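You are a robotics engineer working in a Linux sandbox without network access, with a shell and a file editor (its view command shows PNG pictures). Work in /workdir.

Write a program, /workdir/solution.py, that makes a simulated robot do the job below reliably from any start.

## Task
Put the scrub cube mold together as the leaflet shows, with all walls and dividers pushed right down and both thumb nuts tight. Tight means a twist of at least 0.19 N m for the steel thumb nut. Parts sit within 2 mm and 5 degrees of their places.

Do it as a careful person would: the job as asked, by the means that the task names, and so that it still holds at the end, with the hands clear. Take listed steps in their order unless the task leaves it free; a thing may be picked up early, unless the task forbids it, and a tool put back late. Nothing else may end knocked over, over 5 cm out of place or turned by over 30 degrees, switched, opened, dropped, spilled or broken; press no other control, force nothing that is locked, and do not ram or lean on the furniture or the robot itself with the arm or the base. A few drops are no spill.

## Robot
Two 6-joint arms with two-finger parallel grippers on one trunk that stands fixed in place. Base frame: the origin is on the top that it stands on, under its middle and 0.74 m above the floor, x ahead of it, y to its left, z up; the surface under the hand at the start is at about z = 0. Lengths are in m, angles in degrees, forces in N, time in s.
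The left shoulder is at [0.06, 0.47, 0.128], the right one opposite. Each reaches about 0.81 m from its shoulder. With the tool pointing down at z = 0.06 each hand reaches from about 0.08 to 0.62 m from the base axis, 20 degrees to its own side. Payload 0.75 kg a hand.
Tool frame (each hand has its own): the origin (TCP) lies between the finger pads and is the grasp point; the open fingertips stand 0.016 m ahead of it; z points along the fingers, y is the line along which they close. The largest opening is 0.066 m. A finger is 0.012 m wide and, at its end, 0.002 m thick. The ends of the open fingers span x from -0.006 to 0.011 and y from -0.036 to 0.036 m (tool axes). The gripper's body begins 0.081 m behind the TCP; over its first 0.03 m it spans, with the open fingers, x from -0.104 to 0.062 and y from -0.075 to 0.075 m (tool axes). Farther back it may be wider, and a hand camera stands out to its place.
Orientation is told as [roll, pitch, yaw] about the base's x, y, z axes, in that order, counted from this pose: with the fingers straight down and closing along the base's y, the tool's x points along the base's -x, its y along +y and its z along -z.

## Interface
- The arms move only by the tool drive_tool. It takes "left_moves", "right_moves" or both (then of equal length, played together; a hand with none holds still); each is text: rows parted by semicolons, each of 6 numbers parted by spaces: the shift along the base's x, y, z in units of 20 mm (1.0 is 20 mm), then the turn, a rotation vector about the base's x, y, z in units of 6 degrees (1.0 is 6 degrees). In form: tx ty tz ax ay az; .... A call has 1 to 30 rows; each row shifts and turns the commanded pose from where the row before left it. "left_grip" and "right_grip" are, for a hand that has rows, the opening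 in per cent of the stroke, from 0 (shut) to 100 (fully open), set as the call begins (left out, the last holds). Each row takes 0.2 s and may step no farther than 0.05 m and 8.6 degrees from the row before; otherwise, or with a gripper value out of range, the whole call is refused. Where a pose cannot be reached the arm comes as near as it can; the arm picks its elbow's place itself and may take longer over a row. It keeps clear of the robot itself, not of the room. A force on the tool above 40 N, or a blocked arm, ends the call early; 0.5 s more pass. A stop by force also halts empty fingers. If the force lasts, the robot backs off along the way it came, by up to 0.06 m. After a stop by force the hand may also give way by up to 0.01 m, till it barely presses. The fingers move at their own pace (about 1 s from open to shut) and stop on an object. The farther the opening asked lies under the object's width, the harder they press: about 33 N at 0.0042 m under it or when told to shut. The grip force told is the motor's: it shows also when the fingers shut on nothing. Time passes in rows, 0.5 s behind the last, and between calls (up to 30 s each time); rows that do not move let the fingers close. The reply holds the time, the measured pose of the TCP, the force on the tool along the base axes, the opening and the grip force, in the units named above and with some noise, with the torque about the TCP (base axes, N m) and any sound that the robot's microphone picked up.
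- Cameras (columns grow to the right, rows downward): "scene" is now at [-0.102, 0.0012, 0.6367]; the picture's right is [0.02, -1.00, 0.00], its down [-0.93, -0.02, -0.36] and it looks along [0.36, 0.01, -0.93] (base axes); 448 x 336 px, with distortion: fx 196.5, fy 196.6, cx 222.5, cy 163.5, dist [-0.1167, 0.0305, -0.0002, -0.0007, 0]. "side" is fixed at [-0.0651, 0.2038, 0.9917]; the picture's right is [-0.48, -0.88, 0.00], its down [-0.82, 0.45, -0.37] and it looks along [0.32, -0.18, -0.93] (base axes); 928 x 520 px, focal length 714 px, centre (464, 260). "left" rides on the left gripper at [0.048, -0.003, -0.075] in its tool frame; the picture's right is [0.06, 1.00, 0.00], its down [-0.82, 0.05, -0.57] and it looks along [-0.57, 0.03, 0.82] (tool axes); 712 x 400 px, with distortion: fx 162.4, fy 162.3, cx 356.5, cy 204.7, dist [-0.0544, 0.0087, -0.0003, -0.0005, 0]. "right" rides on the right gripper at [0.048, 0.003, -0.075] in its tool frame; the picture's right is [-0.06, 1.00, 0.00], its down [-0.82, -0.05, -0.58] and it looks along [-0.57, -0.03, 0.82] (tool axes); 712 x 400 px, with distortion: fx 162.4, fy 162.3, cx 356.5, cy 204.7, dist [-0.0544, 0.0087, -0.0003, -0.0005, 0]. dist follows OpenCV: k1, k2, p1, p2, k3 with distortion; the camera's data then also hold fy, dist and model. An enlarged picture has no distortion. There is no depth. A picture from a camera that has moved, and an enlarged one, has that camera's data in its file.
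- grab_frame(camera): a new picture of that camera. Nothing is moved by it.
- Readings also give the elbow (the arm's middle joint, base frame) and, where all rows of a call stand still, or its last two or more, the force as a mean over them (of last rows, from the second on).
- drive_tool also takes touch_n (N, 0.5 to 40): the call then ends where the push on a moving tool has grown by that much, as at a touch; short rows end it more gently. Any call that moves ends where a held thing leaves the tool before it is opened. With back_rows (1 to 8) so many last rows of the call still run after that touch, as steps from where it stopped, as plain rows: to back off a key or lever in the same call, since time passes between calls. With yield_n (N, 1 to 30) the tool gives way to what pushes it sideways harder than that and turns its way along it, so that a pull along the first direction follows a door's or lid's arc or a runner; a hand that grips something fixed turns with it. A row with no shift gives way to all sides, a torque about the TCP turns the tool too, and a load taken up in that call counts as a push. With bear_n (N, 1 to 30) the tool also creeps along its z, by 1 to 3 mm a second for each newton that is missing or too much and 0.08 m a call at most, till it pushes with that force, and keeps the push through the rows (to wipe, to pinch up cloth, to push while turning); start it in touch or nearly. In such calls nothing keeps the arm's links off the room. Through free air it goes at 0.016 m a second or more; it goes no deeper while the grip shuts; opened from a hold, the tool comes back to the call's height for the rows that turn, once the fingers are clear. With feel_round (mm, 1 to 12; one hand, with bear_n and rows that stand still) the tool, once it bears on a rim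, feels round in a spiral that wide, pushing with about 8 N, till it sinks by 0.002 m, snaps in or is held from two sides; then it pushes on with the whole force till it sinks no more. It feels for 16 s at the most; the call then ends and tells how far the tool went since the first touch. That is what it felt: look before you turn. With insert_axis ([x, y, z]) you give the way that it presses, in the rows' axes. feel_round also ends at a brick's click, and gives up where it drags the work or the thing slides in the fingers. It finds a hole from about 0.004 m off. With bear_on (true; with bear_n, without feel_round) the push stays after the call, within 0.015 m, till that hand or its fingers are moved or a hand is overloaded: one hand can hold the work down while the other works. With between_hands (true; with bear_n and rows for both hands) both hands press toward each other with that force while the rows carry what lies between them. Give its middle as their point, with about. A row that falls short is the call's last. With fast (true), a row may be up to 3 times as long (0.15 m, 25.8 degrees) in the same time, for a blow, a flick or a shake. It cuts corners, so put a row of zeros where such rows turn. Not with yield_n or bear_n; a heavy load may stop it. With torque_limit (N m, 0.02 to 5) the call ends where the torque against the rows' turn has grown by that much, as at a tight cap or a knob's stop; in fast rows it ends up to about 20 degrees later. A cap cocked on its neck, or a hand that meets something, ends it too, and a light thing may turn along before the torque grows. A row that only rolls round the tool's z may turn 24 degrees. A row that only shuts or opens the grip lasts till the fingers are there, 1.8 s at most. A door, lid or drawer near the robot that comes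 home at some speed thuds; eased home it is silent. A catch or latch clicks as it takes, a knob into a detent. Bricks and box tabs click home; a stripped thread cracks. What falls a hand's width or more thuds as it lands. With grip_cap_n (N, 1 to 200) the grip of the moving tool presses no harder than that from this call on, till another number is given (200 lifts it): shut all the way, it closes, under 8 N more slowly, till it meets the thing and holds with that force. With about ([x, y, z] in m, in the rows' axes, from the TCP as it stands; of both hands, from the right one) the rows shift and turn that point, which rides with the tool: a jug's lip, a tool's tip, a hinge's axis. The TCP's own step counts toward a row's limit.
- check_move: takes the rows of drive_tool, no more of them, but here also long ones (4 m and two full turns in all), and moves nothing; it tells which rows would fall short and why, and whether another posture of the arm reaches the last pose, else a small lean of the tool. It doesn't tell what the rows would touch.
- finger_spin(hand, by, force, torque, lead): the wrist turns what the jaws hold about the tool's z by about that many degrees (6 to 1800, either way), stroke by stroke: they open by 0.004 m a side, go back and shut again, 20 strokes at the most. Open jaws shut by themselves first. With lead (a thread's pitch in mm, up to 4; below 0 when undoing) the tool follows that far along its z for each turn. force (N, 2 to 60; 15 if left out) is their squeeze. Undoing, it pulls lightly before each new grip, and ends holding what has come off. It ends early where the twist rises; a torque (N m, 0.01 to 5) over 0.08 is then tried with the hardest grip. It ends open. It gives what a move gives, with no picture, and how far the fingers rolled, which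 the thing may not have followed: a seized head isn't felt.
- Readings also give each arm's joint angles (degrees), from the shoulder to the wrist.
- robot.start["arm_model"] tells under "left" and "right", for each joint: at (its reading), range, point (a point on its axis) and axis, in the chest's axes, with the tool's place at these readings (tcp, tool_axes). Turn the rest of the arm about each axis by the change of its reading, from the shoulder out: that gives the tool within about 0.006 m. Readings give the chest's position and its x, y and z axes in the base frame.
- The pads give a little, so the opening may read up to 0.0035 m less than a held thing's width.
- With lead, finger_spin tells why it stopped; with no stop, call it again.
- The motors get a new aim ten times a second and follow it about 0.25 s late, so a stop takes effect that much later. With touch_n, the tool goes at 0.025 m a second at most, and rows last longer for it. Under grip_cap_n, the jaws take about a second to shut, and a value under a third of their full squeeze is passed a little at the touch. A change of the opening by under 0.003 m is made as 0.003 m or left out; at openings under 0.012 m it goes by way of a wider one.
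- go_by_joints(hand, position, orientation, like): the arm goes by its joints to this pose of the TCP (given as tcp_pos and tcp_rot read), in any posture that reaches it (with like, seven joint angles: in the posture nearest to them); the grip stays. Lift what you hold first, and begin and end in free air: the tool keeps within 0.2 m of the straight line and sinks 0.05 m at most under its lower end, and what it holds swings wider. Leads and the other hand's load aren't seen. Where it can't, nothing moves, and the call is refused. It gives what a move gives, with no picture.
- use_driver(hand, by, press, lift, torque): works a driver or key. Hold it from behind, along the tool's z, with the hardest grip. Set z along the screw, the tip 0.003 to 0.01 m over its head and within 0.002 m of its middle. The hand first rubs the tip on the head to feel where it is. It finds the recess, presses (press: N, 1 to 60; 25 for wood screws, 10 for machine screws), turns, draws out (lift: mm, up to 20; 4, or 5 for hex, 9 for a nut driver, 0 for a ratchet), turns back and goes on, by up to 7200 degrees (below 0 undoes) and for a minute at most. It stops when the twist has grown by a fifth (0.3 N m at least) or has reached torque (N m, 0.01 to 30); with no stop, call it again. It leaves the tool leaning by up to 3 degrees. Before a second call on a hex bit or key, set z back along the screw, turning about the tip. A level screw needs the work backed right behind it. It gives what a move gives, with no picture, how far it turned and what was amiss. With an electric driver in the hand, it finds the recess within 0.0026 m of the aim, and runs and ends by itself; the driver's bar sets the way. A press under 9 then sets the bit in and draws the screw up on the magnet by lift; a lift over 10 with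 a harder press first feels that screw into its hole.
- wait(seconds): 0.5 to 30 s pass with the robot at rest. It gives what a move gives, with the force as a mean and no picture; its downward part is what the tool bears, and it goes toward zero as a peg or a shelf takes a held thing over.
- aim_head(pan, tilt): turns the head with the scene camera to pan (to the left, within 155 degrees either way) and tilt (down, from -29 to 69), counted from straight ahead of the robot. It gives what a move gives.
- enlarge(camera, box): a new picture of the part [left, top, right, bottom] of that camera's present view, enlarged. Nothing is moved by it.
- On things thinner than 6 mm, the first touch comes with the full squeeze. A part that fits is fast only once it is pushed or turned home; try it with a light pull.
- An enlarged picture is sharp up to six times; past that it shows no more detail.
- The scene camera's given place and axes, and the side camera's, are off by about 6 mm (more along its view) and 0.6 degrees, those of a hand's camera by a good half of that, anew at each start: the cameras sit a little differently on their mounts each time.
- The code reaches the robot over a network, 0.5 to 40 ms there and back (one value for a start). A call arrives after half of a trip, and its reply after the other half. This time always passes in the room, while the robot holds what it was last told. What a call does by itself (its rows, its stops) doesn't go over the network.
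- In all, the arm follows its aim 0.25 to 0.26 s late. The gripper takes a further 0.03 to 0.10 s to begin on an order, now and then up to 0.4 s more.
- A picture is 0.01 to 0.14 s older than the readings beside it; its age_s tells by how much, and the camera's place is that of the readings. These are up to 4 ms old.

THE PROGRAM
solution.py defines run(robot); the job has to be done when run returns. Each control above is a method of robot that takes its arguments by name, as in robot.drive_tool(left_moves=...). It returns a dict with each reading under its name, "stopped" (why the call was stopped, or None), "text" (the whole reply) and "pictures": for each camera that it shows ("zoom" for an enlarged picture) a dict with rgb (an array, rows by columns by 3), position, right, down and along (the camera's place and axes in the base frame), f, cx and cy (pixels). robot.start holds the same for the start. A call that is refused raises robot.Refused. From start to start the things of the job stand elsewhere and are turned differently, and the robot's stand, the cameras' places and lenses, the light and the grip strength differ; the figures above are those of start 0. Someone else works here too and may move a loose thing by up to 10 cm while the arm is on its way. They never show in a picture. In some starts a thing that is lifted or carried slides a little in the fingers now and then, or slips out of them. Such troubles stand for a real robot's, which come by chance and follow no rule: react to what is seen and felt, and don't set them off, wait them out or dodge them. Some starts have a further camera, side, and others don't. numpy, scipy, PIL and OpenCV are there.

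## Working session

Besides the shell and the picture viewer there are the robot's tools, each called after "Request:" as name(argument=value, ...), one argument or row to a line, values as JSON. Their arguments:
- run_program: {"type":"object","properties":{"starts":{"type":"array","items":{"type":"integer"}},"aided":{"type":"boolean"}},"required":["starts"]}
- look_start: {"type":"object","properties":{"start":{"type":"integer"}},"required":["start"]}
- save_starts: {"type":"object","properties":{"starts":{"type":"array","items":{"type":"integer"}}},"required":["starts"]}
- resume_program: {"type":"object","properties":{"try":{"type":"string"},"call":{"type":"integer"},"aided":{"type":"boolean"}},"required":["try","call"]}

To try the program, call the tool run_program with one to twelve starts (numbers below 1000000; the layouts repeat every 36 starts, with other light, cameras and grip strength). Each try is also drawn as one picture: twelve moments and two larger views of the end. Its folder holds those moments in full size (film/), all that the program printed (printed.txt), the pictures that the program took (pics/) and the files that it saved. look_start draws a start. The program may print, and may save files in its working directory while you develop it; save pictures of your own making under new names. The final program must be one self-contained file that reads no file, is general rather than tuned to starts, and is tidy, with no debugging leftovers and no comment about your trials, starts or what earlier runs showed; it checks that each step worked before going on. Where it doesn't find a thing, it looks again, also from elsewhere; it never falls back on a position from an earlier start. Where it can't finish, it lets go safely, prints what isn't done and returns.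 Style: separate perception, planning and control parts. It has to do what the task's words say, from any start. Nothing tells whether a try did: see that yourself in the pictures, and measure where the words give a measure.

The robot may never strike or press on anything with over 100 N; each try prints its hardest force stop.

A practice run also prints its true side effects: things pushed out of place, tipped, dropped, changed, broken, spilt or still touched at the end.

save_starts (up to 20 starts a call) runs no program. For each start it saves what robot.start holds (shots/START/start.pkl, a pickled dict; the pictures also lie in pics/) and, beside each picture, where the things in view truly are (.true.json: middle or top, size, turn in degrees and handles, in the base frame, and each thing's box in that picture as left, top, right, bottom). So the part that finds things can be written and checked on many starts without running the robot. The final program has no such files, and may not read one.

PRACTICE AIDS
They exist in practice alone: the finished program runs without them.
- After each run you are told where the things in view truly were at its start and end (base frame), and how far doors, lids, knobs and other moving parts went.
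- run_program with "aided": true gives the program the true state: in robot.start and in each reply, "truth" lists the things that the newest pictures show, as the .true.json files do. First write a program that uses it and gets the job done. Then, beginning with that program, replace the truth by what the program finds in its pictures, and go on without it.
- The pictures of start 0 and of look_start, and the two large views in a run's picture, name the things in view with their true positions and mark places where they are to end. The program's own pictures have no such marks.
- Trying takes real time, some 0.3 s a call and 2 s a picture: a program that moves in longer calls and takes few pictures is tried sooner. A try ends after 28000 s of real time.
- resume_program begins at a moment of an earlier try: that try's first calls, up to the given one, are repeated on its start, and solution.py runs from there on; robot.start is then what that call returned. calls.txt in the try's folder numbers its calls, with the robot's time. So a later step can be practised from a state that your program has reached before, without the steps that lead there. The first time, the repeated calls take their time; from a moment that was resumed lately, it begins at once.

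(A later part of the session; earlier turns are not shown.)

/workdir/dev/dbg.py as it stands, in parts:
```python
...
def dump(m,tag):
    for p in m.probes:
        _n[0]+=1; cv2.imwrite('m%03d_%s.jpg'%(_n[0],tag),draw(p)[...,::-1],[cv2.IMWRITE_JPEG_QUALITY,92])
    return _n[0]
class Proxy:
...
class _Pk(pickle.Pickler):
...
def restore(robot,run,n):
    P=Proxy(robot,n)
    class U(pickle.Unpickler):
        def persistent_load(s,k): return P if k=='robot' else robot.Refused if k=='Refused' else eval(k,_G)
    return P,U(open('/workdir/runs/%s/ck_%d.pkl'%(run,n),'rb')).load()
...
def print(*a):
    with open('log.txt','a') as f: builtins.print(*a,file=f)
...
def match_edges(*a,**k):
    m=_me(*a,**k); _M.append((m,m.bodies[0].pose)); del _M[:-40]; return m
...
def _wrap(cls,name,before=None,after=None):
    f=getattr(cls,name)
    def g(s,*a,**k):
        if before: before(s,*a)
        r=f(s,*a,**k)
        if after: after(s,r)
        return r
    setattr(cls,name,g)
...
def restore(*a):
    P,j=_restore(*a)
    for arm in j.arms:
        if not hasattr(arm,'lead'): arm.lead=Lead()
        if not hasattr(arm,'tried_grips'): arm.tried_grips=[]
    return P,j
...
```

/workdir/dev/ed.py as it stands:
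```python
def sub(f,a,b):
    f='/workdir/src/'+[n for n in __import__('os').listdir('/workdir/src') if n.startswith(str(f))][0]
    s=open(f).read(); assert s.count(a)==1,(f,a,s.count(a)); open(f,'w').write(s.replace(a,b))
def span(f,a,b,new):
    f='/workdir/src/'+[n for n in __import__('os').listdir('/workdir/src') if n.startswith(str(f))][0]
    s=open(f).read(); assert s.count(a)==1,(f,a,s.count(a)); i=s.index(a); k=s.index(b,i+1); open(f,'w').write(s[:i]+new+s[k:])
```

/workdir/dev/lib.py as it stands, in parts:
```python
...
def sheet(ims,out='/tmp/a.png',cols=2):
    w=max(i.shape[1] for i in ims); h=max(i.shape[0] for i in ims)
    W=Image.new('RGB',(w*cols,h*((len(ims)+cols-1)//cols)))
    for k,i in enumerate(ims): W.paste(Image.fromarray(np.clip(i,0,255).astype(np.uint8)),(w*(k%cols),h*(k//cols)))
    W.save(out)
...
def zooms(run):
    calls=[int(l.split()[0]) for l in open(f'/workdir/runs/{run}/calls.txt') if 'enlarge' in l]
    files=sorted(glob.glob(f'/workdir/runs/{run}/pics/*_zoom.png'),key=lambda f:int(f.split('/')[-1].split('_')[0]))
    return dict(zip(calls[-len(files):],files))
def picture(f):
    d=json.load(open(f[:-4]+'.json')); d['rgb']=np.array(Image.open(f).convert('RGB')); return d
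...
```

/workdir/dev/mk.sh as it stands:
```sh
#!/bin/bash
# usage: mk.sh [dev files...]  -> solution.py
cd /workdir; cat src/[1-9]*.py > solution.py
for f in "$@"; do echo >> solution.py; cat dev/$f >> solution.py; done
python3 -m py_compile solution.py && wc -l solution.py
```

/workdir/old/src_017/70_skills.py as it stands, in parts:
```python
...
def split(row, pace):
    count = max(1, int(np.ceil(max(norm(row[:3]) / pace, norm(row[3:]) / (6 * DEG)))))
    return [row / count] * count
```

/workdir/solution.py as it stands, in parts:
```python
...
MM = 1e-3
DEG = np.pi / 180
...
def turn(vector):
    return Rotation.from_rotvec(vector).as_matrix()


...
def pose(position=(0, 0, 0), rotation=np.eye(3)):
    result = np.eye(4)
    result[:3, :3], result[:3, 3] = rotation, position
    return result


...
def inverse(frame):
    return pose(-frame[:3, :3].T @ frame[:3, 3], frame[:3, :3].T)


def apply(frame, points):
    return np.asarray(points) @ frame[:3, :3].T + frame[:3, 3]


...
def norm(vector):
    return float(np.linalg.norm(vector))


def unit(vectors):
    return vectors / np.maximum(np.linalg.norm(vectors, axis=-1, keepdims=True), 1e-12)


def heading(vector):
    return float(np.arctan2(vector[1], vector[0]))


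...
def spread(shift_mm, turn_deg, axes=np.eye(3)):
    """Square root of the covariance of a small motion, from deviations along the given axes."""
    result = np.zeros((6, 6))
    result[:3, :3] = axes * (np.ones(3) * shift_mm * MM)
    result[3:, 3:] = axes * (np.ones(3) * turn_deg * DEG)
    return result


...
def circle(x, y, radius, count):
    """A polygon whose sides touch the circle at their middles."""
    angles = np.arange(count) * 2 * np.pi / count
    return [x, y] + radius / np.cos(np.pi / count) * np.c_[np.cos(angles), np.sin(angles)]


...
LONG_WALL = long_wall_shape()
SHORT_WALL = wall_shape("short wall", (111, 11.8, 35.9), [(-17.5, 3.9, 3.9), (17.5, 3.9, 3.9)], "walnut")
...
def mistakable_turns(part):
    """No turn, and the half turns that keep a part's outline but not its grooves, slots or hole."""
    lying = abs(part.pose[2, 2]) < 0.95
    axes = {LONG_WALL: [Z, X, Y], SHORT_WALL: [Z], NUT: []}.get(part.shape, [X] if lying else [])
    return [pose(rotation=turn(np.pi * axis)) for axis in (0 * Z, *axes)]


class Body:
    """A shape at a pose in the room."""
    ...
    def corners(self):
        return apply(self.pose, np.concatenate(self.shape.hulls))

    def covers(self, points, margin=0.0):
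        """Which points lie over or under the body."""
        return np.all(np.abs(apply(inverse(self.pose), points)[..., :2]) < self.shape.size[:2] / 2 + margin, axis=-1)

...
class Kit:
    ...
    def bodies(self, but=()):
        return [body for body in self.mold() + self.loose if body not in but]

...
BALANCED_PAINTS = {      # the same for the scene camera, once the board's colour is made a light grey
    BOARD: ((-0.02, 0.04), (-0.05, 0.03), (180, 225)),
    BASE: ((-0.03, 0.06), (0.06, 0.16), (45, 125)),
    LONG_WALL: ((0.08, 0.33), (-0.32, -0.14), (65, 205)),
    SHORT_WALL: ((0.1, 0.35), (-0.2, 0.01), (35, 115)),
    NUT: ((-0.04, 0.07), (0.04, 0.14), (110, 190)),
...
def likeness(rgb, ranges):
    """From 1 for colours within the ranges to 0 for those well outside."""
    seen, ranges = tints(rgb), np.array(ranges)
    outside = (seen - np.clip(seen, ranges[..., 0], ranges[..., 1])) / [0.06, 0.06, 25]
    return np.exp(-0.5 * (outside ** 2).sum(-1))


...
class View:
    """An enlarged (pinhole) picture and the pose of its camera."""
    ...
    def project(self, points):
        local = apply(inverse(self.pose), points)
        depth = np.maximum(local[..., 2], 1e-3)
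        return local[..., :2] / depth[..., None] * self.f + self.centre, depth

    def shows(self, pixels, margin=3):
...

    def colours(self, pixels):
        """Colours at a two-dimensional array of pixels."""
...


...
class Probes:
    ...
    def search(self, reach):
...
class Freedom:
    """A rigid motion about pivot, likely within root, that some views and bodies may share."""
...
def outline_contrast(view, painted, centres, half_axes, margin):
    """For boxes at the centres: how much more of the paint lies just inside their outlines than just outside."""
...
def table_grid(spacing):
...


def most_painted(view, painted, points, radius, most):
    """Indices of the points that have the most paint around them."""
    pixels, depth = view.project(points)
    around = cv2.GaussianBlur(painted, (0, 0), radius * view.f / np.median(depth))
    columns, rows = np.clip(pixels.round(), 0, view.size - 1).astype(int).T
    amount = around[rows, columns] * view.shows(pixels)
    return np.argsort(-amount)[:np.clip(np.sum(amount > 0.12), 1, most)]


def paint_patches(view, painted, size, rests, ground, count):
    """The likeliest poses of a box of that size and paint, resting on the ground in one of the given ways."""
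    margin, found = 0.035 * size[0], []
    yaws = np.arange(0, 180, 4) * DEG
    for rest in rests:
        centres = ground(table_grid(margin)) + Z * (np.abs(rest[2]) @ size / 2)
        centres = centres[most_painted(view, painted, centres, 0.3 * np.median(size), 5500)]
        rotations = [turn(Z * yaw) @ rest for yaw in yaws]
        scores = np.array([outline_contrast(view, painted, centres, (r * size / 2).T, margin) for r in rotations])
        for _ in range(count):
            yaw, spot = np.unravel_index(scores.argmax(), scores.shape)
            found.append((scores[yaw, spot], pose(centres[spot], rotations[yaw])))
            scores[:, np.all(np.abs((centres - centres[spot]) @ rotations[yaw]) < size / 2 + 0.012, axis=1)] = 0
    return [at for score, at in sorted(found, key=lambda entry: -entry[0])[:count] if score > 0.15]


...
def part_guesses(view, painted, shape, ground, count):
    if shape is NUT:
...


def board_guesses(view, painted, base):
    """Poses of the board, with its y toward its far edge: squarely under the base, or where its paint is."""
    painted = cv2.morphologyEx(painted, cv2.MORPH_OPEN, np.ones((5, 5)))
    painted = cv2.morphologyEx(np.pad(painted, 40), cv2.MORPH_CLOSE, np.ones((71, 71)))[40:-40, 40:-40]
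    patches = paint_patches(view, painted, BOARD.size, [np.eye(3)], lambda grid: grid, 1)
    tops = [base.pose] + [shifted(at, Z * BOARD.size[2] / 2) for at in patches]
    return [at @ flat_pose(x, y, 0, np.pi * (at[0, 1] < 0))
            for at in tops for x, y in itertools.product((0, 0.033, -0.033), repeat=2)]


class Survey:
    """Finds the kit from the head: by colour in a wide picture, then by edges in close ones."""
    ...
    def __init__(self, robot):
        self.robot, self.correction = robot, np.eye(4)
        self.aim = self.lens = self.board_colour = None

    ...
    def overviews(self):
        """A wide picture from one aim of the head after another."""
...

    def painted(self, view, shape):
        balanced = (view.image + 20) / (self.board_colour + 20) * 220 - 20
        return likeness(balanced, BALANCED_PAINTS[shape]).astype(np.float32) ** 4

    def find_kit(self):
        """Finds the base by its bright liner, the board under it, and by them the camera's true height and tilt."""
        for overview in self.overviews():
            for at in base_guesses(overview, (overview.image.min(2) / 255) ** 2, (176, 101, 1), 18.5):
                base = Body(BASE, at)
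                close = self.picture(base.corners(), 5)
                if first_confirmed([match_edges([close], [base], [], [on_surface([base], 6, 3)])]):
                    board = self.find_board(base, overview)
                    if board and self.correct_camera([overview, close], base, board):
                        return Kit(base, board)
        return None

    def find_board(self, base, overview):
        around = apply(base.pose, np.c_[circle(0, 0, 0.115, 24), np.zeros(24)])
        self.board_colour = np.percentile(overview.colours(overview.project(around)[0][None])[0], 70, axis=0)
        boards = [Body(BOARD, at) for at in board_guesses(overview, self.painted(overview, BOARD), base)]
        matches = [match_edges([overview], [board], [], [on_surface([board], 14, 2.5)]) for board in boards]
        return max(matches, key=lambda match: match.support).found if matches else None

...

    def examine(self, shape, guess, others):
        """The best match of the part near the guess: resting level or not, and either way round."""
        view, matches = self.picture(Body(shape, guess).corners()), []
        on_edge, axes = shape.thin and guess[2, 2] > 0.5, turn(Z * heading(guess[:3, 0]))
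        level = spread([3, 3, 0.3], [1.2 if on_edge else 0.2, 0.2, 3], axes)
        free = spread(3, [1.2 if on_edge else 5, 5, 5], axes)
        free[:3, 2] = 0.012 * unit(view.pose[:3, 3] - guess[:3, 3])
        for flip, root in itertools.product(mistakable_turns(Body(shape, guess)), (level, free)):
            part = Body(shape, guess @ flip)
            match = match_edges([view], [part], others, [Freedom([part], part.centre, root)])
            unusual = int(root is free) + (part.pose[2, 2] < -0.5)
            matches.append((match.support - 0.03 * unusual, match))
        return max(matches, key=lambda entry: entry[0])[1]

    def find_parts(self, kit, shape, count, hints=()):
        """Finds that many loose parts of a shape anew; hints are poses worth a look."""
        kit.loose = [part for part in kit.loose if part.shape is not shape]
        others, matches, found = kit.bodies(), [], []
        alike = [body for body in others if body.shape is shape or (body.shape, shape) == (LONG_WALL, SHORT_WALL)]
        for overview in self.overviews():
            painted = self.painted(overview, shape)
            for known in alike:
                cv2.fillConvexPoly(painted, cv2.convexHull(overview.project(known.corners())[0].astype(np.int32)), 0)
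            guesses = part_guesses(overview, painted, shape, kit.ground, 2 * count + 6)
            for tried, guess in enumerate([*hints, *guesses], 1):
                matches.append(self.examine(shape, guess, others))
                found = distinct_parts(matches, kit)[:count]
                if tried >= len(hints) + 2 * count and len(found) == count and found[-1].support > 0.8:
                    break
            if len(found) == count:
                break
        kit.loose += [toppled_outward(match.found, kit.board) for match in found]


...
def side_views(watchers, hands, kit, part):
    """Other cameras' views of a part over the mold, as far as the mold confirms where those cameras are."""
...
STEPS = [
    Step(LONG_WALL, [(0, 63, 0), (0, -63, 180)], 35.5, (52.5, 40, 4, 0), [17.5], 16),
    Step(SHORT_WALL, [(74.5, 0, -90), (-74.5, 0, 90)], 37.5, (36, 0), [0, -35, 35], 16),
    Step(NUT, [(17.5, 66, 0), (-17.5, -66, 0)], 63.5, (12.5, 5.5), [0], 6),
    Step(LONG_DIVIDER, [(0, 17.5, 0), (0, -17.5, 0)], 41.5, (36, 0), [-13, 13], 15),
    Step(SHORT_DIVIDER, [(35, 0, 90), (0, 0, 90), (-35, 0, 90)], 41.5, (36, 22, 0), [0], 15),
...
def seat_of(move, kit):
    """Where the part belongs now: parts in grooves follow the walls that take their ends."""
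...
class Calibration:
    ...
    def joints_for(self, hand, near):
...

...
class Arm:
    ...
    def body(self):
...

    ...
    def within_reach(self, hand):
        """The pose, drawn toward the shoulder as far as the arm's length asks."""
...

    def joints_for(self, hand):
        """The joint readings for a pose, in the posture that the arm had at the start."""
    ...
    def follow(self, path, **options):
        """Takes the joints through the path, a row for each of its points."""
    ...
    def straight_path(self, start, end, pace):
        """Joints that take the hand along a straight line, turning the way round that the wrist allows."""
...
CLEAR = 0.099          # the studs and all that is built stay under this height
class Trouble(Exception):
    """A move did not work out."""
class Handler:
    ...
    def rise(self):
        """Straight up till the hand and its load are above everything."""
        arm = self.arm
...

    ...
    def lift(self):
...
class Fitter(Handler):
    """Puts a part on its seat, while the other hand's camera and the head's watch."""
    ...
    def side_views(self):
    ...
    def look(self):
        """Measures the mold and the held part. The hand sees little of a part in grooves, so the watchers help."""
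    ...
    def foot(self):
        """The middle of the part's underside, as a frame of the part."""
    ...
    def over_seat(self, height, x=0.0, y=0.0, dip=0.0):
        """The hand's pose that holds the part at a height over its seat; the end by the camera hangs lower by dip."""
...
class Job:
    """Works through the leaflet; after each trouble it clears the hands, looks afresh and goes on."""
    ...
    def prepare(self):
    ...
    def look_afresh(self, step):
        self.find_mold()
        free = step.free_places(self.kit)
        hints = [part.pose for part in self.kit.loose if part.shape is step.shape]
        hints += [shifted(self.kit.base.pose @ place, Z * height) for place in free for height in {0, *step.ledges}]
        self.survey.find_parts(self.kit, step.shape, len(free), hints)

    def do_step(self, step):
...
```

Request:
run_program(
  starts=[108,109,110,113],
  aided=false,
)

```text
start 108: the program ran to its end; ended at 268 s after 525 calls; force stops 0; side effects: none; picture: runs/032_start108/film.png
truly, at the start (base frame, m): long mold wall middle [0.382, 0.307, 0.029], turned -90.0 degrees; short mold wall middle [0.257, 0.307, 0.027], turned -90.0 degrees; long divider middle [0.341, -0.15, 0.031], turned -90.0 degrees; long mold wall middle [0.32, 0.307, 0.029], turned -90.0 degrees; short mold wall middle [0.153, 0.318, 0.027], turned 92.0 degrees; long divider middle [0.386, -0.15, 0.031], turned -90.0 degrees; short divider middle [0.208, -0.15, 0.031], turned -90.0 degrees; short divider middle [0.253, -0.15, 0.031], turned -90.0 degrees; short divider middle [0.296, -0.15, 0.031], turned -90.0 degrees; steel thumb nut middle [0.388, 0.021, 0.017], turned -74.0 degrees; steel thumb nut middle [0.384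, 0.11, 0.017], turned 0.0 degrees; mold leaflet middle [0.52, 0.075, 0.133], turned -90.0 degrees; mold base middle [0.257, 0.075, 0.043], turned -90.0 degrees; mold parts board middle [0.287, 0.075, 0.011], turned -90.0 degrees
truly, at the end (base frame, m): long mold wall middle [0.194, 0.075, 0.045], turned 90.0 degrees; short mold wall middle [0.258, 0.149, 0.047], turned 0.0 degrees; long divider middle [0.341, -0.15, 0.031], turned -90.0 degrees; long mold wall middle [0.32, 0.075, 0.045], turned -90.0 degrees; short mold wall middle [0.193, 0.143, 0.071], turned 140.0 degrees; long divider middle [0.386, -0.15, 0.031], turned -90.0 degrees; short divider middle [0.208, -0.15, 0.031], turned -90.0 degrees; short divider middle [0.253, -0.15, 0.031], turned -90.0 degrees; short divider middle [0.296, -0.15, 0.031], turned -90.0 degrees; steel thumb nut middle [0.388, 0.021, 0.017], turned -74.0 degrees; steel thumb nut middle [0.384, 0.11, 0.017], turned 0.0 degrees
Looking afresh: stopped in row 9 (left hand): the held thing left the tool; the commanded pose is now the measured one.
Looking afresh: no short wall is in sight and in reach.
Looking afresh: the short wall is not where it was.
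Looking afresh: the short wall is not where it was.
Looking afresh: no short wall is in sight and in reach.
Looking afresh: no short wall is in sight and in reach.
Looking afresh: no short wall is in sight and in reach.
Looking afresh: no short wall is in sight and in reach.
Stopped, as a short wall could not be put in. Not done: 1 x short wall, 2 x thumb nut, 2 x long divider, 3 x short divider.

start 109: the program ran to its end; ended at 741 s after 844 calls; force stops 0; side effects: none; picture: runs/032_start109/film.png
truly, at the start (base frame, m): long mold wall middle [0.432, 0.307, 0.029], turned -90.0 degrees; short mold wall middle [0.307, 0.307, 0.027], turned -90.0 degrees; long divider middle [0.391, -0.15, 0.031], turned -90.0 degrees; long mold wall middle [0.37, 0.307, 0.029], turned -90.0 degrees; short mold wall middle [0.21, 0.347, 0.027], turned -35.0 degrees; long divider middle [0.436, -0.15, 0.031], turned -90.0 degrees; short divider middle [0.258, -0.15, 0.031], turned -90.0 degrees; short divider middle [0.303, -0.15, 0.031], turned -90.0 degrees; short divider middle [0.346, -0.15, 0.031], turned -90.0 degrees; steel thumb nut middle [0.434, 0.04, 0.017], turned 0.0 degrees; steel thumb nut middle [0.445, 0.143, 0.017], turned 83.0 degrees; mold base middle [0.307, 0.075, 0.043], turned -90.0 degrees; mold parts board middle [0.337, 0.075, 0.011], turned -90.0 degrees; mold leaflet middle [0.578, 0.076, 0.133], turned -92.0 degrees
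truly, at the end (base frame, m): long mold wall middle [0.244, 0.077, 0.045], turned 90.0 degrees; short mold wall middle [0.307, 0.151, 0.047], turned 0.0 degrees; long divider middle [0.289, 0.076, 0.051], turned -90.0 degrees; long mold wall middle [0.37, 0.076, 0.045], turned -90.0 degrees; short mold wall middle [0.307, 0.002, 0.047], turned 180.0 degrees; long divider middle [0.324, 0.076, 0.051], turned -90.0 degrees; short divider middle [0.307, 0.076, 0.051], turned 0.0 degrees; short divider middle [0.307, 0.111, 0.051], turned 0.0 degrees; short divider middle [0.307, 0.041, 0.051], turned 180.0 degrees; steel thumb nut middle [0.241, 0.094, 0.073], turned -173.0 degrees; steel thumb nut middle [0.373, 0.058, 0.073], turned 51.0 degrees
The mold is put together: walls and dividers are right down and both nuts are tight.

start 110: the program ran to its end; ended at 723 s after 826 calls; force stops 0; side effects: none; picture: runs/032_start110/film.png
truly, at the start (base frame, m): long mold wall middle [0.382, 0.307, 0.029], turned -90.0 degrees; short mold wall middle [0.257, 0.307, 0.027], turned -90.0 degrees; long divider middle [0.341, -0.15, 0.031], turned -90.0 degrees; long mold wall middle [0.32, 0.307, 0.029], turned -90.0 degrees; short mold wall middle [0.029, 0.197, 0.018], turned -87.0 degrees; long divider middle [0.386, -0.15, 0.031], turned -90.0 degrees; short divider middle [0.208, -0.15, 0.031], turned -90.0 degrees; short divider middle [0.253, -0.15, 0.031], turned -90.0 degrees; short divider middle [0.296, -0.15, 0.031], turned -90.0 degrees; steel thumb nut middle [0.395, 0.029, 0.017], turned 163.0 degrees; steel thumb nut middle [0.385, 0.168, 0.017], turned -22.0 degrees; mold leaflet middle [0.52, 0.075, 0.133], turned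 -90.0 degrees; mold base middle [0.257, 0.075, 0.043], turned -90.0 degrees; mold parts board middle [0.287, 0.075, 0.011], turned -90.0 degrees
truly, at the end (base frame, m): long mold wall middle [0.191, 0.079, 0.045], turned 91.0 degrees; short mold wall middle [0.253, 0.155, 0.047], turned 1.0 degrees; long divider middle [0.271, 0.081, 0.051], turned 91.0 degrees; long mold wall middle [0.317, 0.082, 0.045], turned -89.0 degrees; short mold wall middle [0.256, 0.006, 0.047], turned -179.0 degrees; long divider middle [0.236, 0.08, 0.051], turned -89.0 degrees; short divider middle [0.253, 0.115, 0.051], turned 1.0 degrees; short divider middle [0.254, 0.08, 0.051], turned 1.0 degrees; short divider middle [0.255, 0.045, 0.051], turned 1.0 degrees; steel thumb nut middle [0.188, 0.097, 0.073], turned 152.0 degrees; steel thumb nut middle [0.32, 0.064, 0.073], turned 134.0 degrees
Looking afresh: the long wall is not seen in the fingers.
The mold is put together: walls and dividers are right down and both nuts are tight.

start 113: the program ran to its end; ended at 695 s after 816 calls; force stops 0; side effects: none; picture: runs/032_start113/film.png
truly, at the start (base frame, m): long mold wall middle [0.432, 0.307, 0.029], turned -90.0 degrees; short mold wall middle [0.324, 0.292, 0.027], turned -99.0 degrees; long divider middle [0.391, -0.15, 0.031], turned -90.0 degrees; long mold wall middle [0.37, 0.307, 0.029], turned -90.0 degrees; short mold wall middle [0.163, 0.326, 0.023], turned -166.0 degrees; long divider middle [0.436, -0.15, 0.031], turned -90.0 degrees; short divider middle [0.258, -0.15, 0.031], turned -90.0 degrees; short divider middle [0.303, -0.15, 0.031], turned -90.0 degrees; short divider middle [0.346, -0.15, 0.031],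 turned -90.0 degrees; steel thumb nut middle [0.427, 0.023, 0.017], turned 21.0 degrees; steel thumb nut middle [0.433, 0.088, 0.017], turned -124.0 degrees; mold base middle [0.307, 0.075, 0.043], turned -90.0 degrees; mold parts board middle [0.337, 0.075, 0.011], turned -90.0 degrees; mold leaflet middle [0.581, 0.092, 0.133], turned -91.0 degrees
truly, at the end (base frame, m): long mold wall middle [0.243, 0.075, 0.045], turned 91.0 degrees; short mold wall middle [0.307, 0.002, 0.047], turned -179.0 degrees; long divider middle [0.324, 0.077, 0.051], turned -89.0 degrees; long mold wall middle [0.369, 0.078, 0.045], turned -89.0 degrees; short mold wall middle [0.305, 0.151, 0.047], turned 1.0 degrees; long divider middle [0.289, 0.076, 0.051], turned -89.0 degrees; short divider middle [0.306, 0.112, 0.051], turned 1.0 degrees; short divider middle [0.306, 0.076, 0.051], turned 1.0 degrees; short divider middle [0.306, 0.042, 0.051], turned 1.0 degrees; steel thumb nut middle [0.372, 0.06, 0.073], turned -77.0 degrees; steel thumb nut middle [0.24, 0.093, 0.073], turned -155.0 degrees
Looking afresh: the hand does not get to the thumb nut.
The mold is put together: walls and dividers are right down and both nuts are tight.
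```

View /workdir/runs/032_start108/film.png

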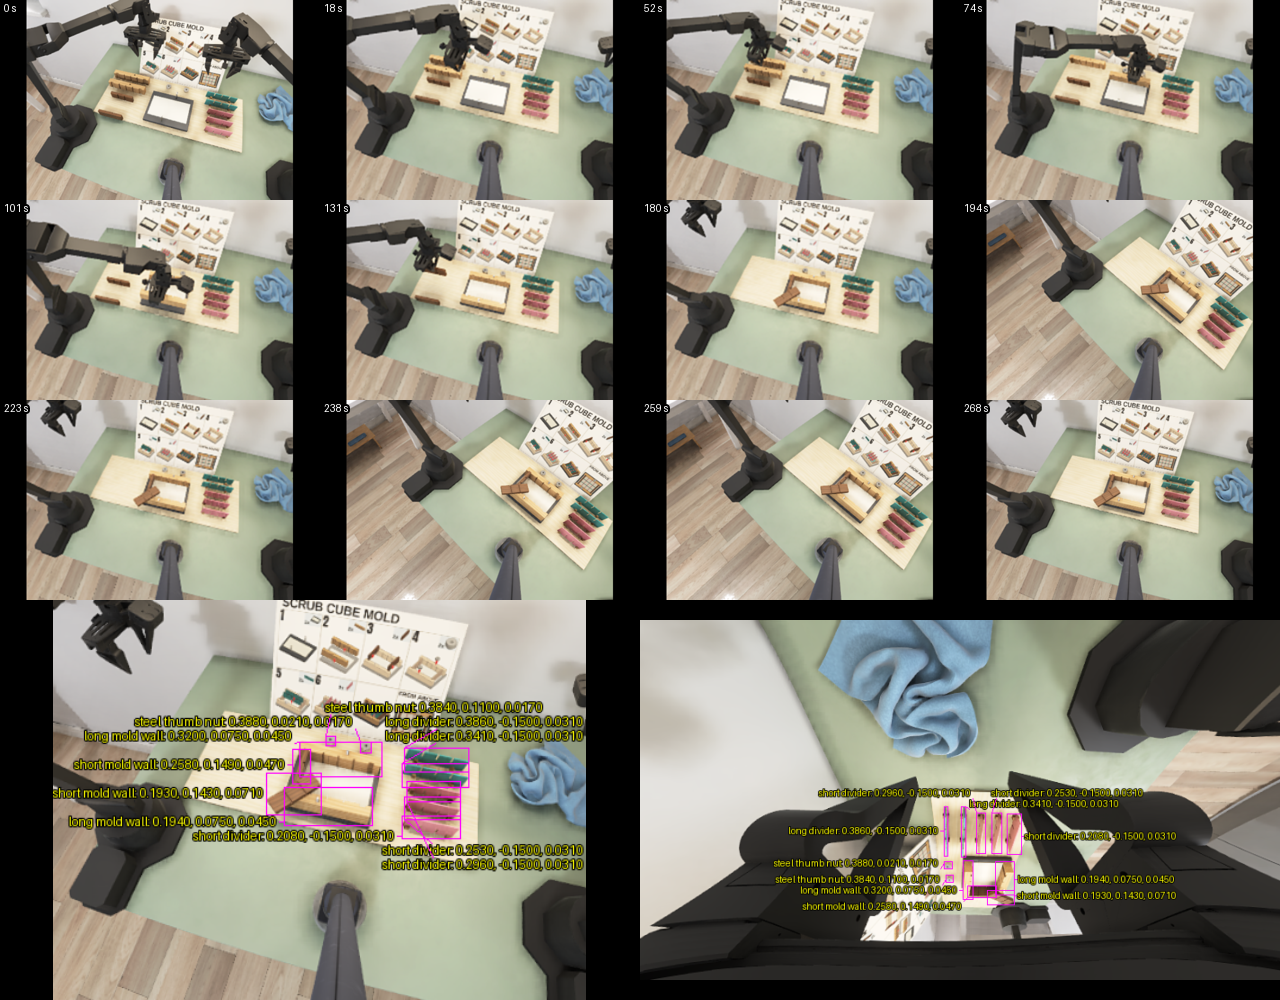

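```bash
cd /workdir; awk '{printf "%s:%s:%s ",$1,$2,substr($4,1,2)} END{print ""}' runs/032_start108/calls.txt | cut -d' ' -f175-260; ls runs/032_start108/film
```

```text
175:134.2:en 176:134.2:en 177:134.2:en 178:135.6:dr 179:135.6:en 180:135.7:en 181:135.7:en 182:136.6:dr 183:137.3:dr 184:138.0:dr 185:142.0:dr 186:145.7:dr 187:145.7:en 188:145.8:en 189:145.8:en 190:147.1:dr 191:147.1:en 192:147.2:en 193:147.2:en 194:148.5:dr 195:148.5:en 196:148.6:en 197:148.6:en 198:149.9:dr 199:149.9:en 200:150.0:en 201:150.0:en 202:150.8:dr 203:151.8:dr 204:151.8:en 205:151.8:en 206:151.9:en 207:152.9:dr 208:153.7:dr 209:154.6:dr 210:155.7:dr 211:157.2:dr 212:157.2:en 213:157.3:en 214:157.3:en 215:159.7:go 216:160.8:dr 217:160.9:en 218:162.1:dr 219:162.1:en 220:163.4:dr 221:163.4:en 222:164.6:dr 223:165.7:dr 224:167.0:dr 225:167.0:en 226:167.8:dr 227:170.6:dr 228:171.3:go 229:173.1:dr 230:174.6:dr 231:177.2:go 232:179.1:dr 233:179.1:en 234:179.2:en 235:179.3:en 236:179.5:en 237:179.7:en 238:179.8:en 239:180.0:en 240:180.2:en 241:180.4:en 242:180.5:en 243:180.7:en 244:180.8:en 245:181.1:en 246:181.2:en 247:182.8:ai 248:182.8:gr 249:182.8:en 250:182.9:en 251:183.1:en 252:183.3:en 253:183.5:en 254:183.7:en 255:183.8:en 256:184.1:en 257:184.3:en 258:184.5:en 259:184.7:en 260:184.9:en
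00_0s.png
01_18s.png
02_52s.png
03_74s.png
04_101s.png
05_131s.png
06_180s.png
07_194s.png
08_223s.png
09_238s.png
10_259s.png
11_268s.png
```

```bash
cd /workdir; for f in runs/*/log.txt; do awk -v f=$f '/^MOVE/{m=$2" "$3; n++} /left the tool|not seen in the fingers/{print f, n, m, substr($0,1,90)}' $f; done | cut -c6-170; ls runs | cut -c1-3 | uniq -c | tr '\n' ' '; grep -l DONE runs/*/log.txt | wc -l
```

```text
019_start1/log.txt 6 thumb nut    STOP 372 drive_tool stopped in row 1 (left hand): the held thing left the tool; the com
019_start1/log.txt 6 thumb nut TROUBLE stopped in row 1 (left hand): the held thing left the tool; the commanded pose is 
019_start2/log.txt 1 long wall    STOP 64 drive_tool stopped in row 2 (left hand): the held thing left the tool; the comm
019_start2/log.txt 1 long wall TROUBLE stopped in row 2 (left hand): the held thing left the tool; the commanded pose is 
019_start26/log.txt 2 long wall    STOP 91 drive_tool stopped in row 4 (left hand): the held thing left the tool; the comm
019_start26/log.txt 2 long wall TROUBLE stopped in row 4 (left hand): the held thing left the tool; the commanded pose is 
019_start4/log.txt 5 thumb nut    STOP 308 drive_tool stopped in row 1 (left hand): the held thing left the tool; the com
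019_start4/log.txt 5 thumb nut TROUBLE stopped in row 1 (left hand): the held thing left the tool; the commanded pose is 
019_start8/log.txt 5 thumb nut    STOP 296 drive_tool stopped in row 1 (left hand): the held thing left the tool; the com
019_start8/log.txt 5 thumb nut TROUBLE stopped in row 1 (left hand): the held thing left the tool; the commanded pose is 
020_start1/log.txt      STOP 433 drive_tool stopped in row 1 (left hand): the held thing left the tool; the com
020_start1/log.txt      STOP 484 drive_tool stopped in row 1 (left hand): the held thing left the tool; the com
020_start1/log.txt      STOP 516 drive_tool stopped in row 1 (left hand): the held thing left the tool; the com
022_start2/log.txt 5 thumb nut    STOP 268 drive_tool stopped in row 15 (left hand): the held thing left the tool; the co
024_start59/log.txt 5 short wall    STOP 213 drive_tool stopped in row 3 (left hand): the held thing left the tool; the com
024_start59/log.txt 5 short wall Looking afresh: stopped in row 3 (left hand): the held thing left the tool; the commanded 
031_start53/log.txt 1 long wall    STOP 79 drive_tool stopped in row 4 (left hand): the held thing left the tool; the comm
031_start53/log.txt 1 long wall Looking afresh: stopped in row 4 (left hand): the held thing left the tool; the commanded 
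      3 006       4 017       3 018       6 019       1 020       1 021       8 022      12 023       7 024       1 025       1 026       1 027       1 028       1 029       1 030      10 031       4 032 23
```

```bash
cd /workdir; cat > /tmp/t3.py <<'EOF'
exec(open('/workdir/dev/lib.py').read())
z=zooms('032_start108')
calls={int(l.split()[0]):l.split()[3] for l in open('runs/032_start108/calls.txt')}
hand=[c for c in z if c>232 and Image.open(z[c]).size[0]>500]; print(hand)
sheet([picture(z[c])['rgb'] for c in [234,238]+hand[:2]])
for r in ('032_start110','032_start113'):
    print(r,' '.join(l.split()[0]+l.split()[3][0] for l in open(f'runs/{r}/calls.txt') if l.split()[3][0] in 'ga'))
EOF
python3 /tmp/t3.py
```

```text
[318, 341]
032_start110 1g 3g 5a 6g 36g 39g 42g 45g 48g 51g 53g 56g 59g 62g 65g 68g 70g 112g 125g 137g 183g 237g 294g 372g 400g 487g 518g 520g 582g 642g 700g 702g 762g 825g
032_start113 1g 3g 5a 6g 36g 39g 42g 45g 48g 51g 53g 56g 59g 62g 65g 68g 70g 112g 158g 214g 269g 348g 366g 382g 393g 476g 505g 507g 577g 635g 697g 699g 754g 815g
```

View /tmp/a.png

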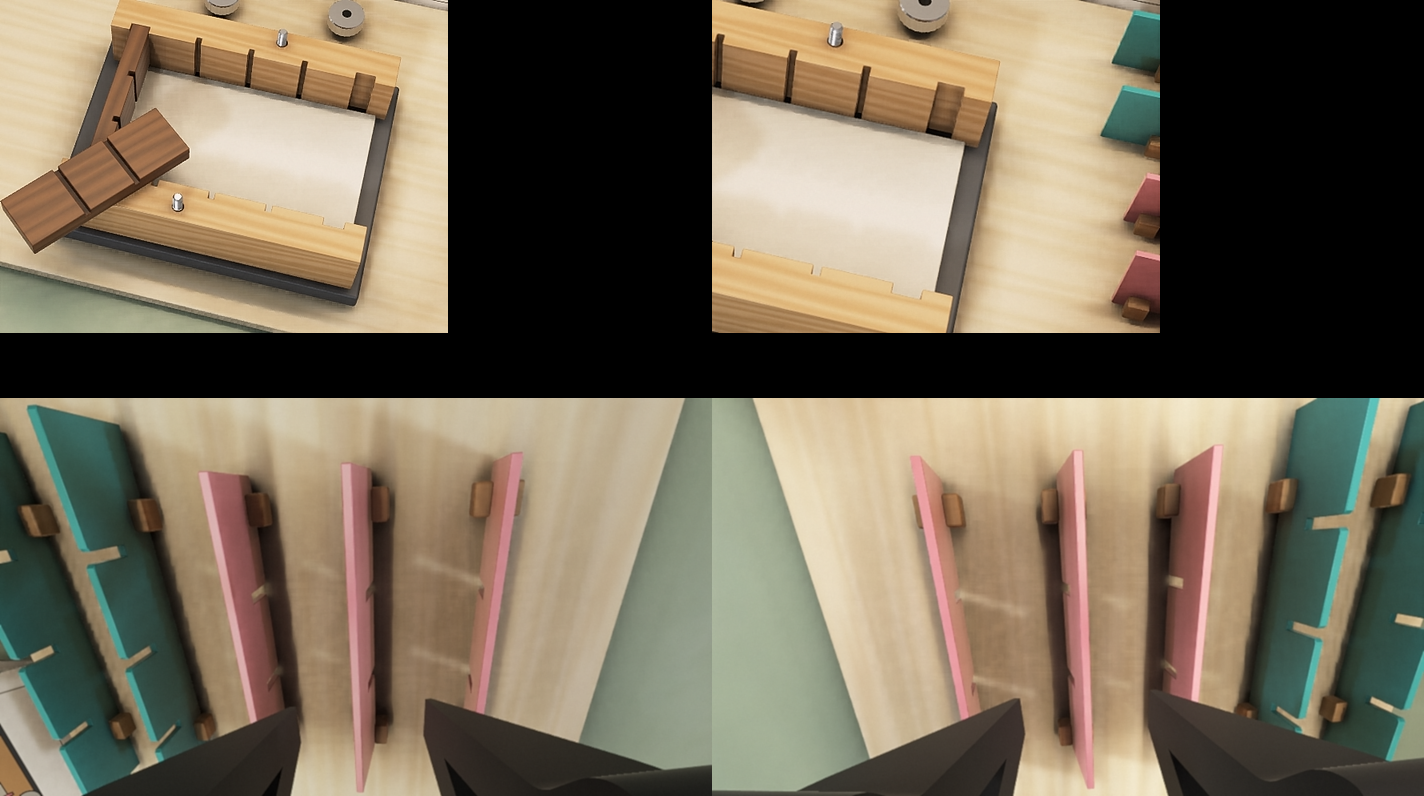

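```bash
cd /workdir; cp solution.py old/solution_032.py; mkdir -p old/c11; cp src/* old/c11/; python3 - <<'EOF'
exec(open('dev/ed.py').read())
span(40,"def most_painted(","def paint_patches(",'''def board_colour(view, base):
    around = apply(base.pose, np.c_[circle(0, 0, 0.115, 24), np.zeros(24)])
    return np.percentile(view.colours(view.project(around)[0][None])[0], 70, axis=0)


def paint_map(view, shape, board_rgb):
    balanced = (view.image + 20) / (board_rgb + 20) * 220 - 20
    return likeness(balanced, BALANCED_PAINTS[shape]).astype(np.float32) ** 4


def paint_around(view, painted, points, radius):
    pixels, depth = view.project(points)
    around = cv2.GaussianBlur(painted, (0, 0), radius * view.f / np.median(depth))
    columns, rows = np.clip(pixels.round(), 0, view.size - 1).astype(int).T
    return around[rows, columns] * view.shows(pixels)


def most_painted(view, painted, points, radius, most):
    """Indices of the points that have the most paint around them."""
    amount = paint_around(view, painted, points, radius)
    return np.argsort(-amount)[:np.clip(np.sum(amount > 0.12), 1, most)]


''')
sub(40,"def board_guesses(",'''def tumbled_guesses(paints, size, board, count):
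    """Poses of a box that lies anyhow over the board, from its paint in several views, by a random search."""
    def scores(centres, rotations, margin):
        half_axes = (rotations * size / 2).transpose(0, 2, 1)
        return sum(outline_contrast(view, painted, centres, half_axes, margin) for view, painted in paints.items())

    random, grid, kept, tries = np.random.default_rng(0), table_grid(0.008), 200, 30
    grid = np.concatenate([grid[board.covers(grid, 0.02)] + Z * height for height in np.arange(0.01, 0.1, 0.008)])
    chances = sum(paint_around(view, painted, grid, 0.012) for view, painted in paints.items()) ** 4 + 1e-9
    centres = random.choice(grid, 30000, p=chances / chances.sum())
    rotations = Rotation.from_quat(random.normal(size=(len(centres), 4))).as_matrix()
    best = np.argsort(-scores(centres, rotations, 0.01))[:kept]
    for scale in np.geomspace(1, 0.15, 16):
        steps = random.normal(size=(kept, tries, 6)) * np.linspace(0, scale, tries)[:, None]
        centres = (centres[best, None] + 0.012 * steps[..., :3]).reshape(-1, 3)
        rotations = np.repeat(rotations[best], tries, 0) @ turn(steps[..., 3:].reshape(-1, 3) * [0.6, 0.25, 0.25])
        fits = scores(centres, rotations, 0.002 + 0.006 * scale)
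        best = np.arange(kept) * tries + fits.reshape(kept, tries).argmax(1)
    found = []
    for index in best[np.argsort(-fits[best])]:
        at = pose(centres[index], rotations[index] @ turn(X * np.pi * (rotations[index][2, 2] < 0)))
        if all(np.abs(np.diag(apart)).min() < np.cos(14 * DEG) or norm(apart[:3, 3]) > 0.012
               for apart in (inverse(other) @ at for other in found)):
            found.append(at)
    return found[:count]


def board_guesses(''')
span(40,"    def painted(self, view, shape):","    def find_kit(",'''    def painted(self, view, shape):
        return paint_map(view, shape, self.board_rgb)

''')
sub(40,"self.aim = self.lens = self.board_colour = None","self.aim = self.lens = self.board_rgb = None")
span(40,"        around = apply(base.pose, np.c_[circle(0, 0, 0.115, 24), np.zeros(24)])\n        self.board","        boards = ","        self.board_rgb = board_colour(overview, base)\n")
span(40,"    def examine(","                found = distinct_parts",'''    def examine(self, shape, guess, others, more_views):
        """The best match of the part near the guess: resting level or not, and either way round."""
        view, matches = self.picture(Body(shape, guess).corners()), []
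        on_edge, axes = shape.thin and guess[2, 2] > 0.99, turn(Z * heading(guess[:3, 0]))
        level = spread([3, 3, 0.3], [1.2 if on_edge else 0.2, 0.2, 3], axes)
        free = spread(3, [1.2 if on_edge else 5, 5, 5], axes)
        free[:3, 2] = 0.012 * unit(view.pose[:3, 3] - guess[:3, 3])
        for flip, root in itertools.product(mistakable_turns(Body(shape, guess)), (level, free)):
            part = Body(shape, guess @ flip)
            match = match_edges([view, *more_views], [part], others, [Freedom([part], part.centre, root)])
            unusual = int(root is free) + (part.pose[2, 2] < -0.5)
            matches.append((match.support - 0.03 * unusual, match))
        return max(matches, key=lambda entry: entry[0])[1]

    def find_parts(self, kit, shape, count, hints=(), more_views=()):
        """Finds that many loose parts of a shape anew; hints are poses worth a look.
        With more views, from the hands, it also finds a part that has tumbled."""
        kit.loose = [part for part in kit.loose if part.shape is not shape]
        others, matches, found = kit.bodies(), [], []
        alike = [body for body in others if body.shape is shape or shape is SHORT_WALL and body.shape is LONG_WALL]
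        for overview in self.overviews():
            paints = {view: paint_map(view, shape, board_colour(view, kit.base)) for view in more_views}
            paints[overview] = self.painted(overview, shape)
            for (view, painted), known in itertools.product(paints.items(), alike):
                cv2.fillConvexPoly(painted, cv2.convexHull(view.project(known.corners())[0].astype(np.int32)), 0)
            guesses = part_guesses(overview, paints[overview], shape, kit.ground, 2 * count + 6)
            first = [*hints, *(tumbled_guesses(paints, shape.size, kit.board, 4 + 2 * count) if more_views else ())]
            for tried, guess in enumerate(first + guesses, 1):
                matches.append(self.examine(shape, guess, others, more_views))
''')
sub(40,"tried >= len(hints) + 2 * count","tried >= len(first) + 2 * count")
sub(90,"        self.survey.find_parts(self.kit, step.shape, len(free), hints)","""        views = side_views(self.arms, [], self.kit, self.kit.board)
        self.survey.find_parts(self.kit, step.shape, len(free), hints, views)""")
EOF
cat > dev/drop.py <<'EOF'
# practice hook: lets parts go in mid-carry to exercise the recovery
DROPS={}; RNG=np.random.default_rng(0); URANGE=[-.1,1.05]
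_carry=Fitter.carry
def _carry2(s):
    k=s.part.shape.name
    if DROPS.get(k,0)<=0: return _carry(s)
    DROPS[k]-=1; a=s.arm
    s.lift(); s.rise()
    goal=s.over_seat(CLEAR-(seat_of(s.move,s.kit)@s.foot())[2,3])
    path=[a.joints]+a.straight_path(a.joints,a.joints_for(a.within_reach(goal)),.03)
    u=float(np.clip(RNG.uniform(*URANGE),0,1)); i=int(round(u*(len(path)-1)))
    a.follow(path[:i+1]); a.follow((path[i+1:]+[path[-1]]*3)[:3],opening=a.opening+.012)
    print('DROP',k,'u=%.2f'%u,(a.hand[:3,3]/MM).round())
    raise Trouble('dropped')
Fitter.carry=_carry2
_fp3=Survey.find_parts
def _fp4(s,kit,shape,count,hints=(),views=()):
    if views:
        ov=next(s.overviews())
        with open('find_%d.pkl'%s.robot.n,'wb') as f: _Pk(f).dump((s,kit,shape,count,hints,views,ov,s.robot.truth))
    _fp3(s,kit,shape,count,*((hints,views) if hints or views else ()))
Survey.find_parts=_fp4
_la=Job.look_afresh; _fails=[0]
def _la2(j,step):
    e=sys.exc_info()[1]; _fails[0]=0 if 'dropped' in str(e) else _fails[0]+1
    if _fails[0]>3: raise Trouble('too many troubles')
    _la(j,step)
Job.look_afresh=_la2; Job.SPARE_ATTEMPTS=40
_wrap(Kit,'place',before=lambda *a:_fails.__setitem__(0,0))
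def until(j,n):
    try:
        for step in STEPS[:n]: j.do_step(step)
        print('DONE t=%.0f'%j.survey.robot.last['time'])
    except j.troubles as e: print('NOT DONE',e)
EOF
cat > dev/e30.py <<'EOF'
def run1(robot):
    global JOB,RNG
    RNG=np.random.default_rng(int(abs(robot.start['left_tcp_pos'][0])*1e4)+int(np.sum(robot.start['pictures']['scene']['rgb'])))
    DROPS.update({'long wall':3,'short wall':3})
    P=Proxy(robot); JOB=j=Job(P); j.prepare(); until(j,2)
EOF
dev/mk.sh dbg.py drop.py e30.py; cat > /tmp/t4.py <<'EOF'
exec(open('/workdir/dev/lib.py').read())
# smoke test on the head picture of the fallen wall
P,j=restore('031_start52',187); z=zooms('032_start108'); v=View(picture(z[233])); kit=j.kit
p=paint_map(v,SHORT_WALL,board_colour(v,kit.base)); t=time.time()
G=tumbled_guesses({v:p},SHORT_WALL.size,kit.board,6); print(time.time()-t)
for g in G: print(g[:3,3]/MM,g[:3,0],g[:3,2])
sheet([v.image,np.dstack([p]*3)*255])
EOF
python3 /tmp/t4.py
```

```text
2151 solution.py
0.33535027503967285
[183.26 158.62  60.68] [-0.74  0.21  0.64] [0.5  0.81 0.3 ]
[202.66 150.69  45.86] [ 0.56 -0.74  0.39] [0.55 0.67 0.49]
[183.97 158.98  58.83] [ 0.06 -0.57  0.82] [0.35 0.78 0.52]
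[196.67 148.24  57.79] [-0.58  0.73 -0.36] [0.57 0.68 0.47]
[195.09 148.57  58.06] [-0.8   0.58  0.15] [0.58 0.69 0.42]
[193.27 146.4   63.33] [-0.74  0.67 -0.08] [-0.66 -0.7   0.28]
```

View /tmp/a.png

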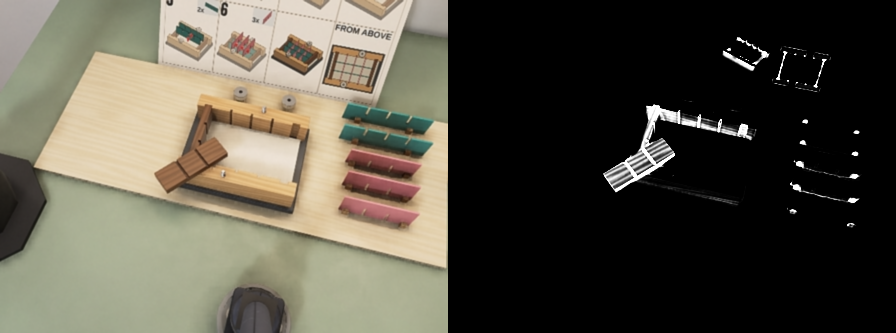

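```bash
cd /workdir; python3 - <<'EOF'
exec(open('dev/ed.py').read())
span(40,"            for (view, painted), known in itertools","            for tried, guess",'''            rest = dimmed(overview, paints[overview], alike, 0)
            guesses, first = part_guesses(overview, rest, shape, kit.ground, 2 * count + 6), list(hints)
            if more_views:
                paints = {view: dimmed(view, painted, alike, 0.5) for view, painted in paints.items()}
                first += tumbled_guesses(paints, shape.size, kit.board, 4 + 3 * count)
''')
sub(40,"def paint_around(",'''def dimmed(view, painted, bodies, share):
    """The paint, with only that share of it left where known bodies are seen."""
    shares = np.ones_like(painted)
    for body in bodies:
        cv2.fillConvexPoly(shares, cv2.convexHull(view.project(body.corners())[0].astype(np.int32)), share)
    return shares * painted


def paint_around(''')
EOF
dev/mk.sh dbg.py drop.py e30.py
```

```text
2160 solution.py
```

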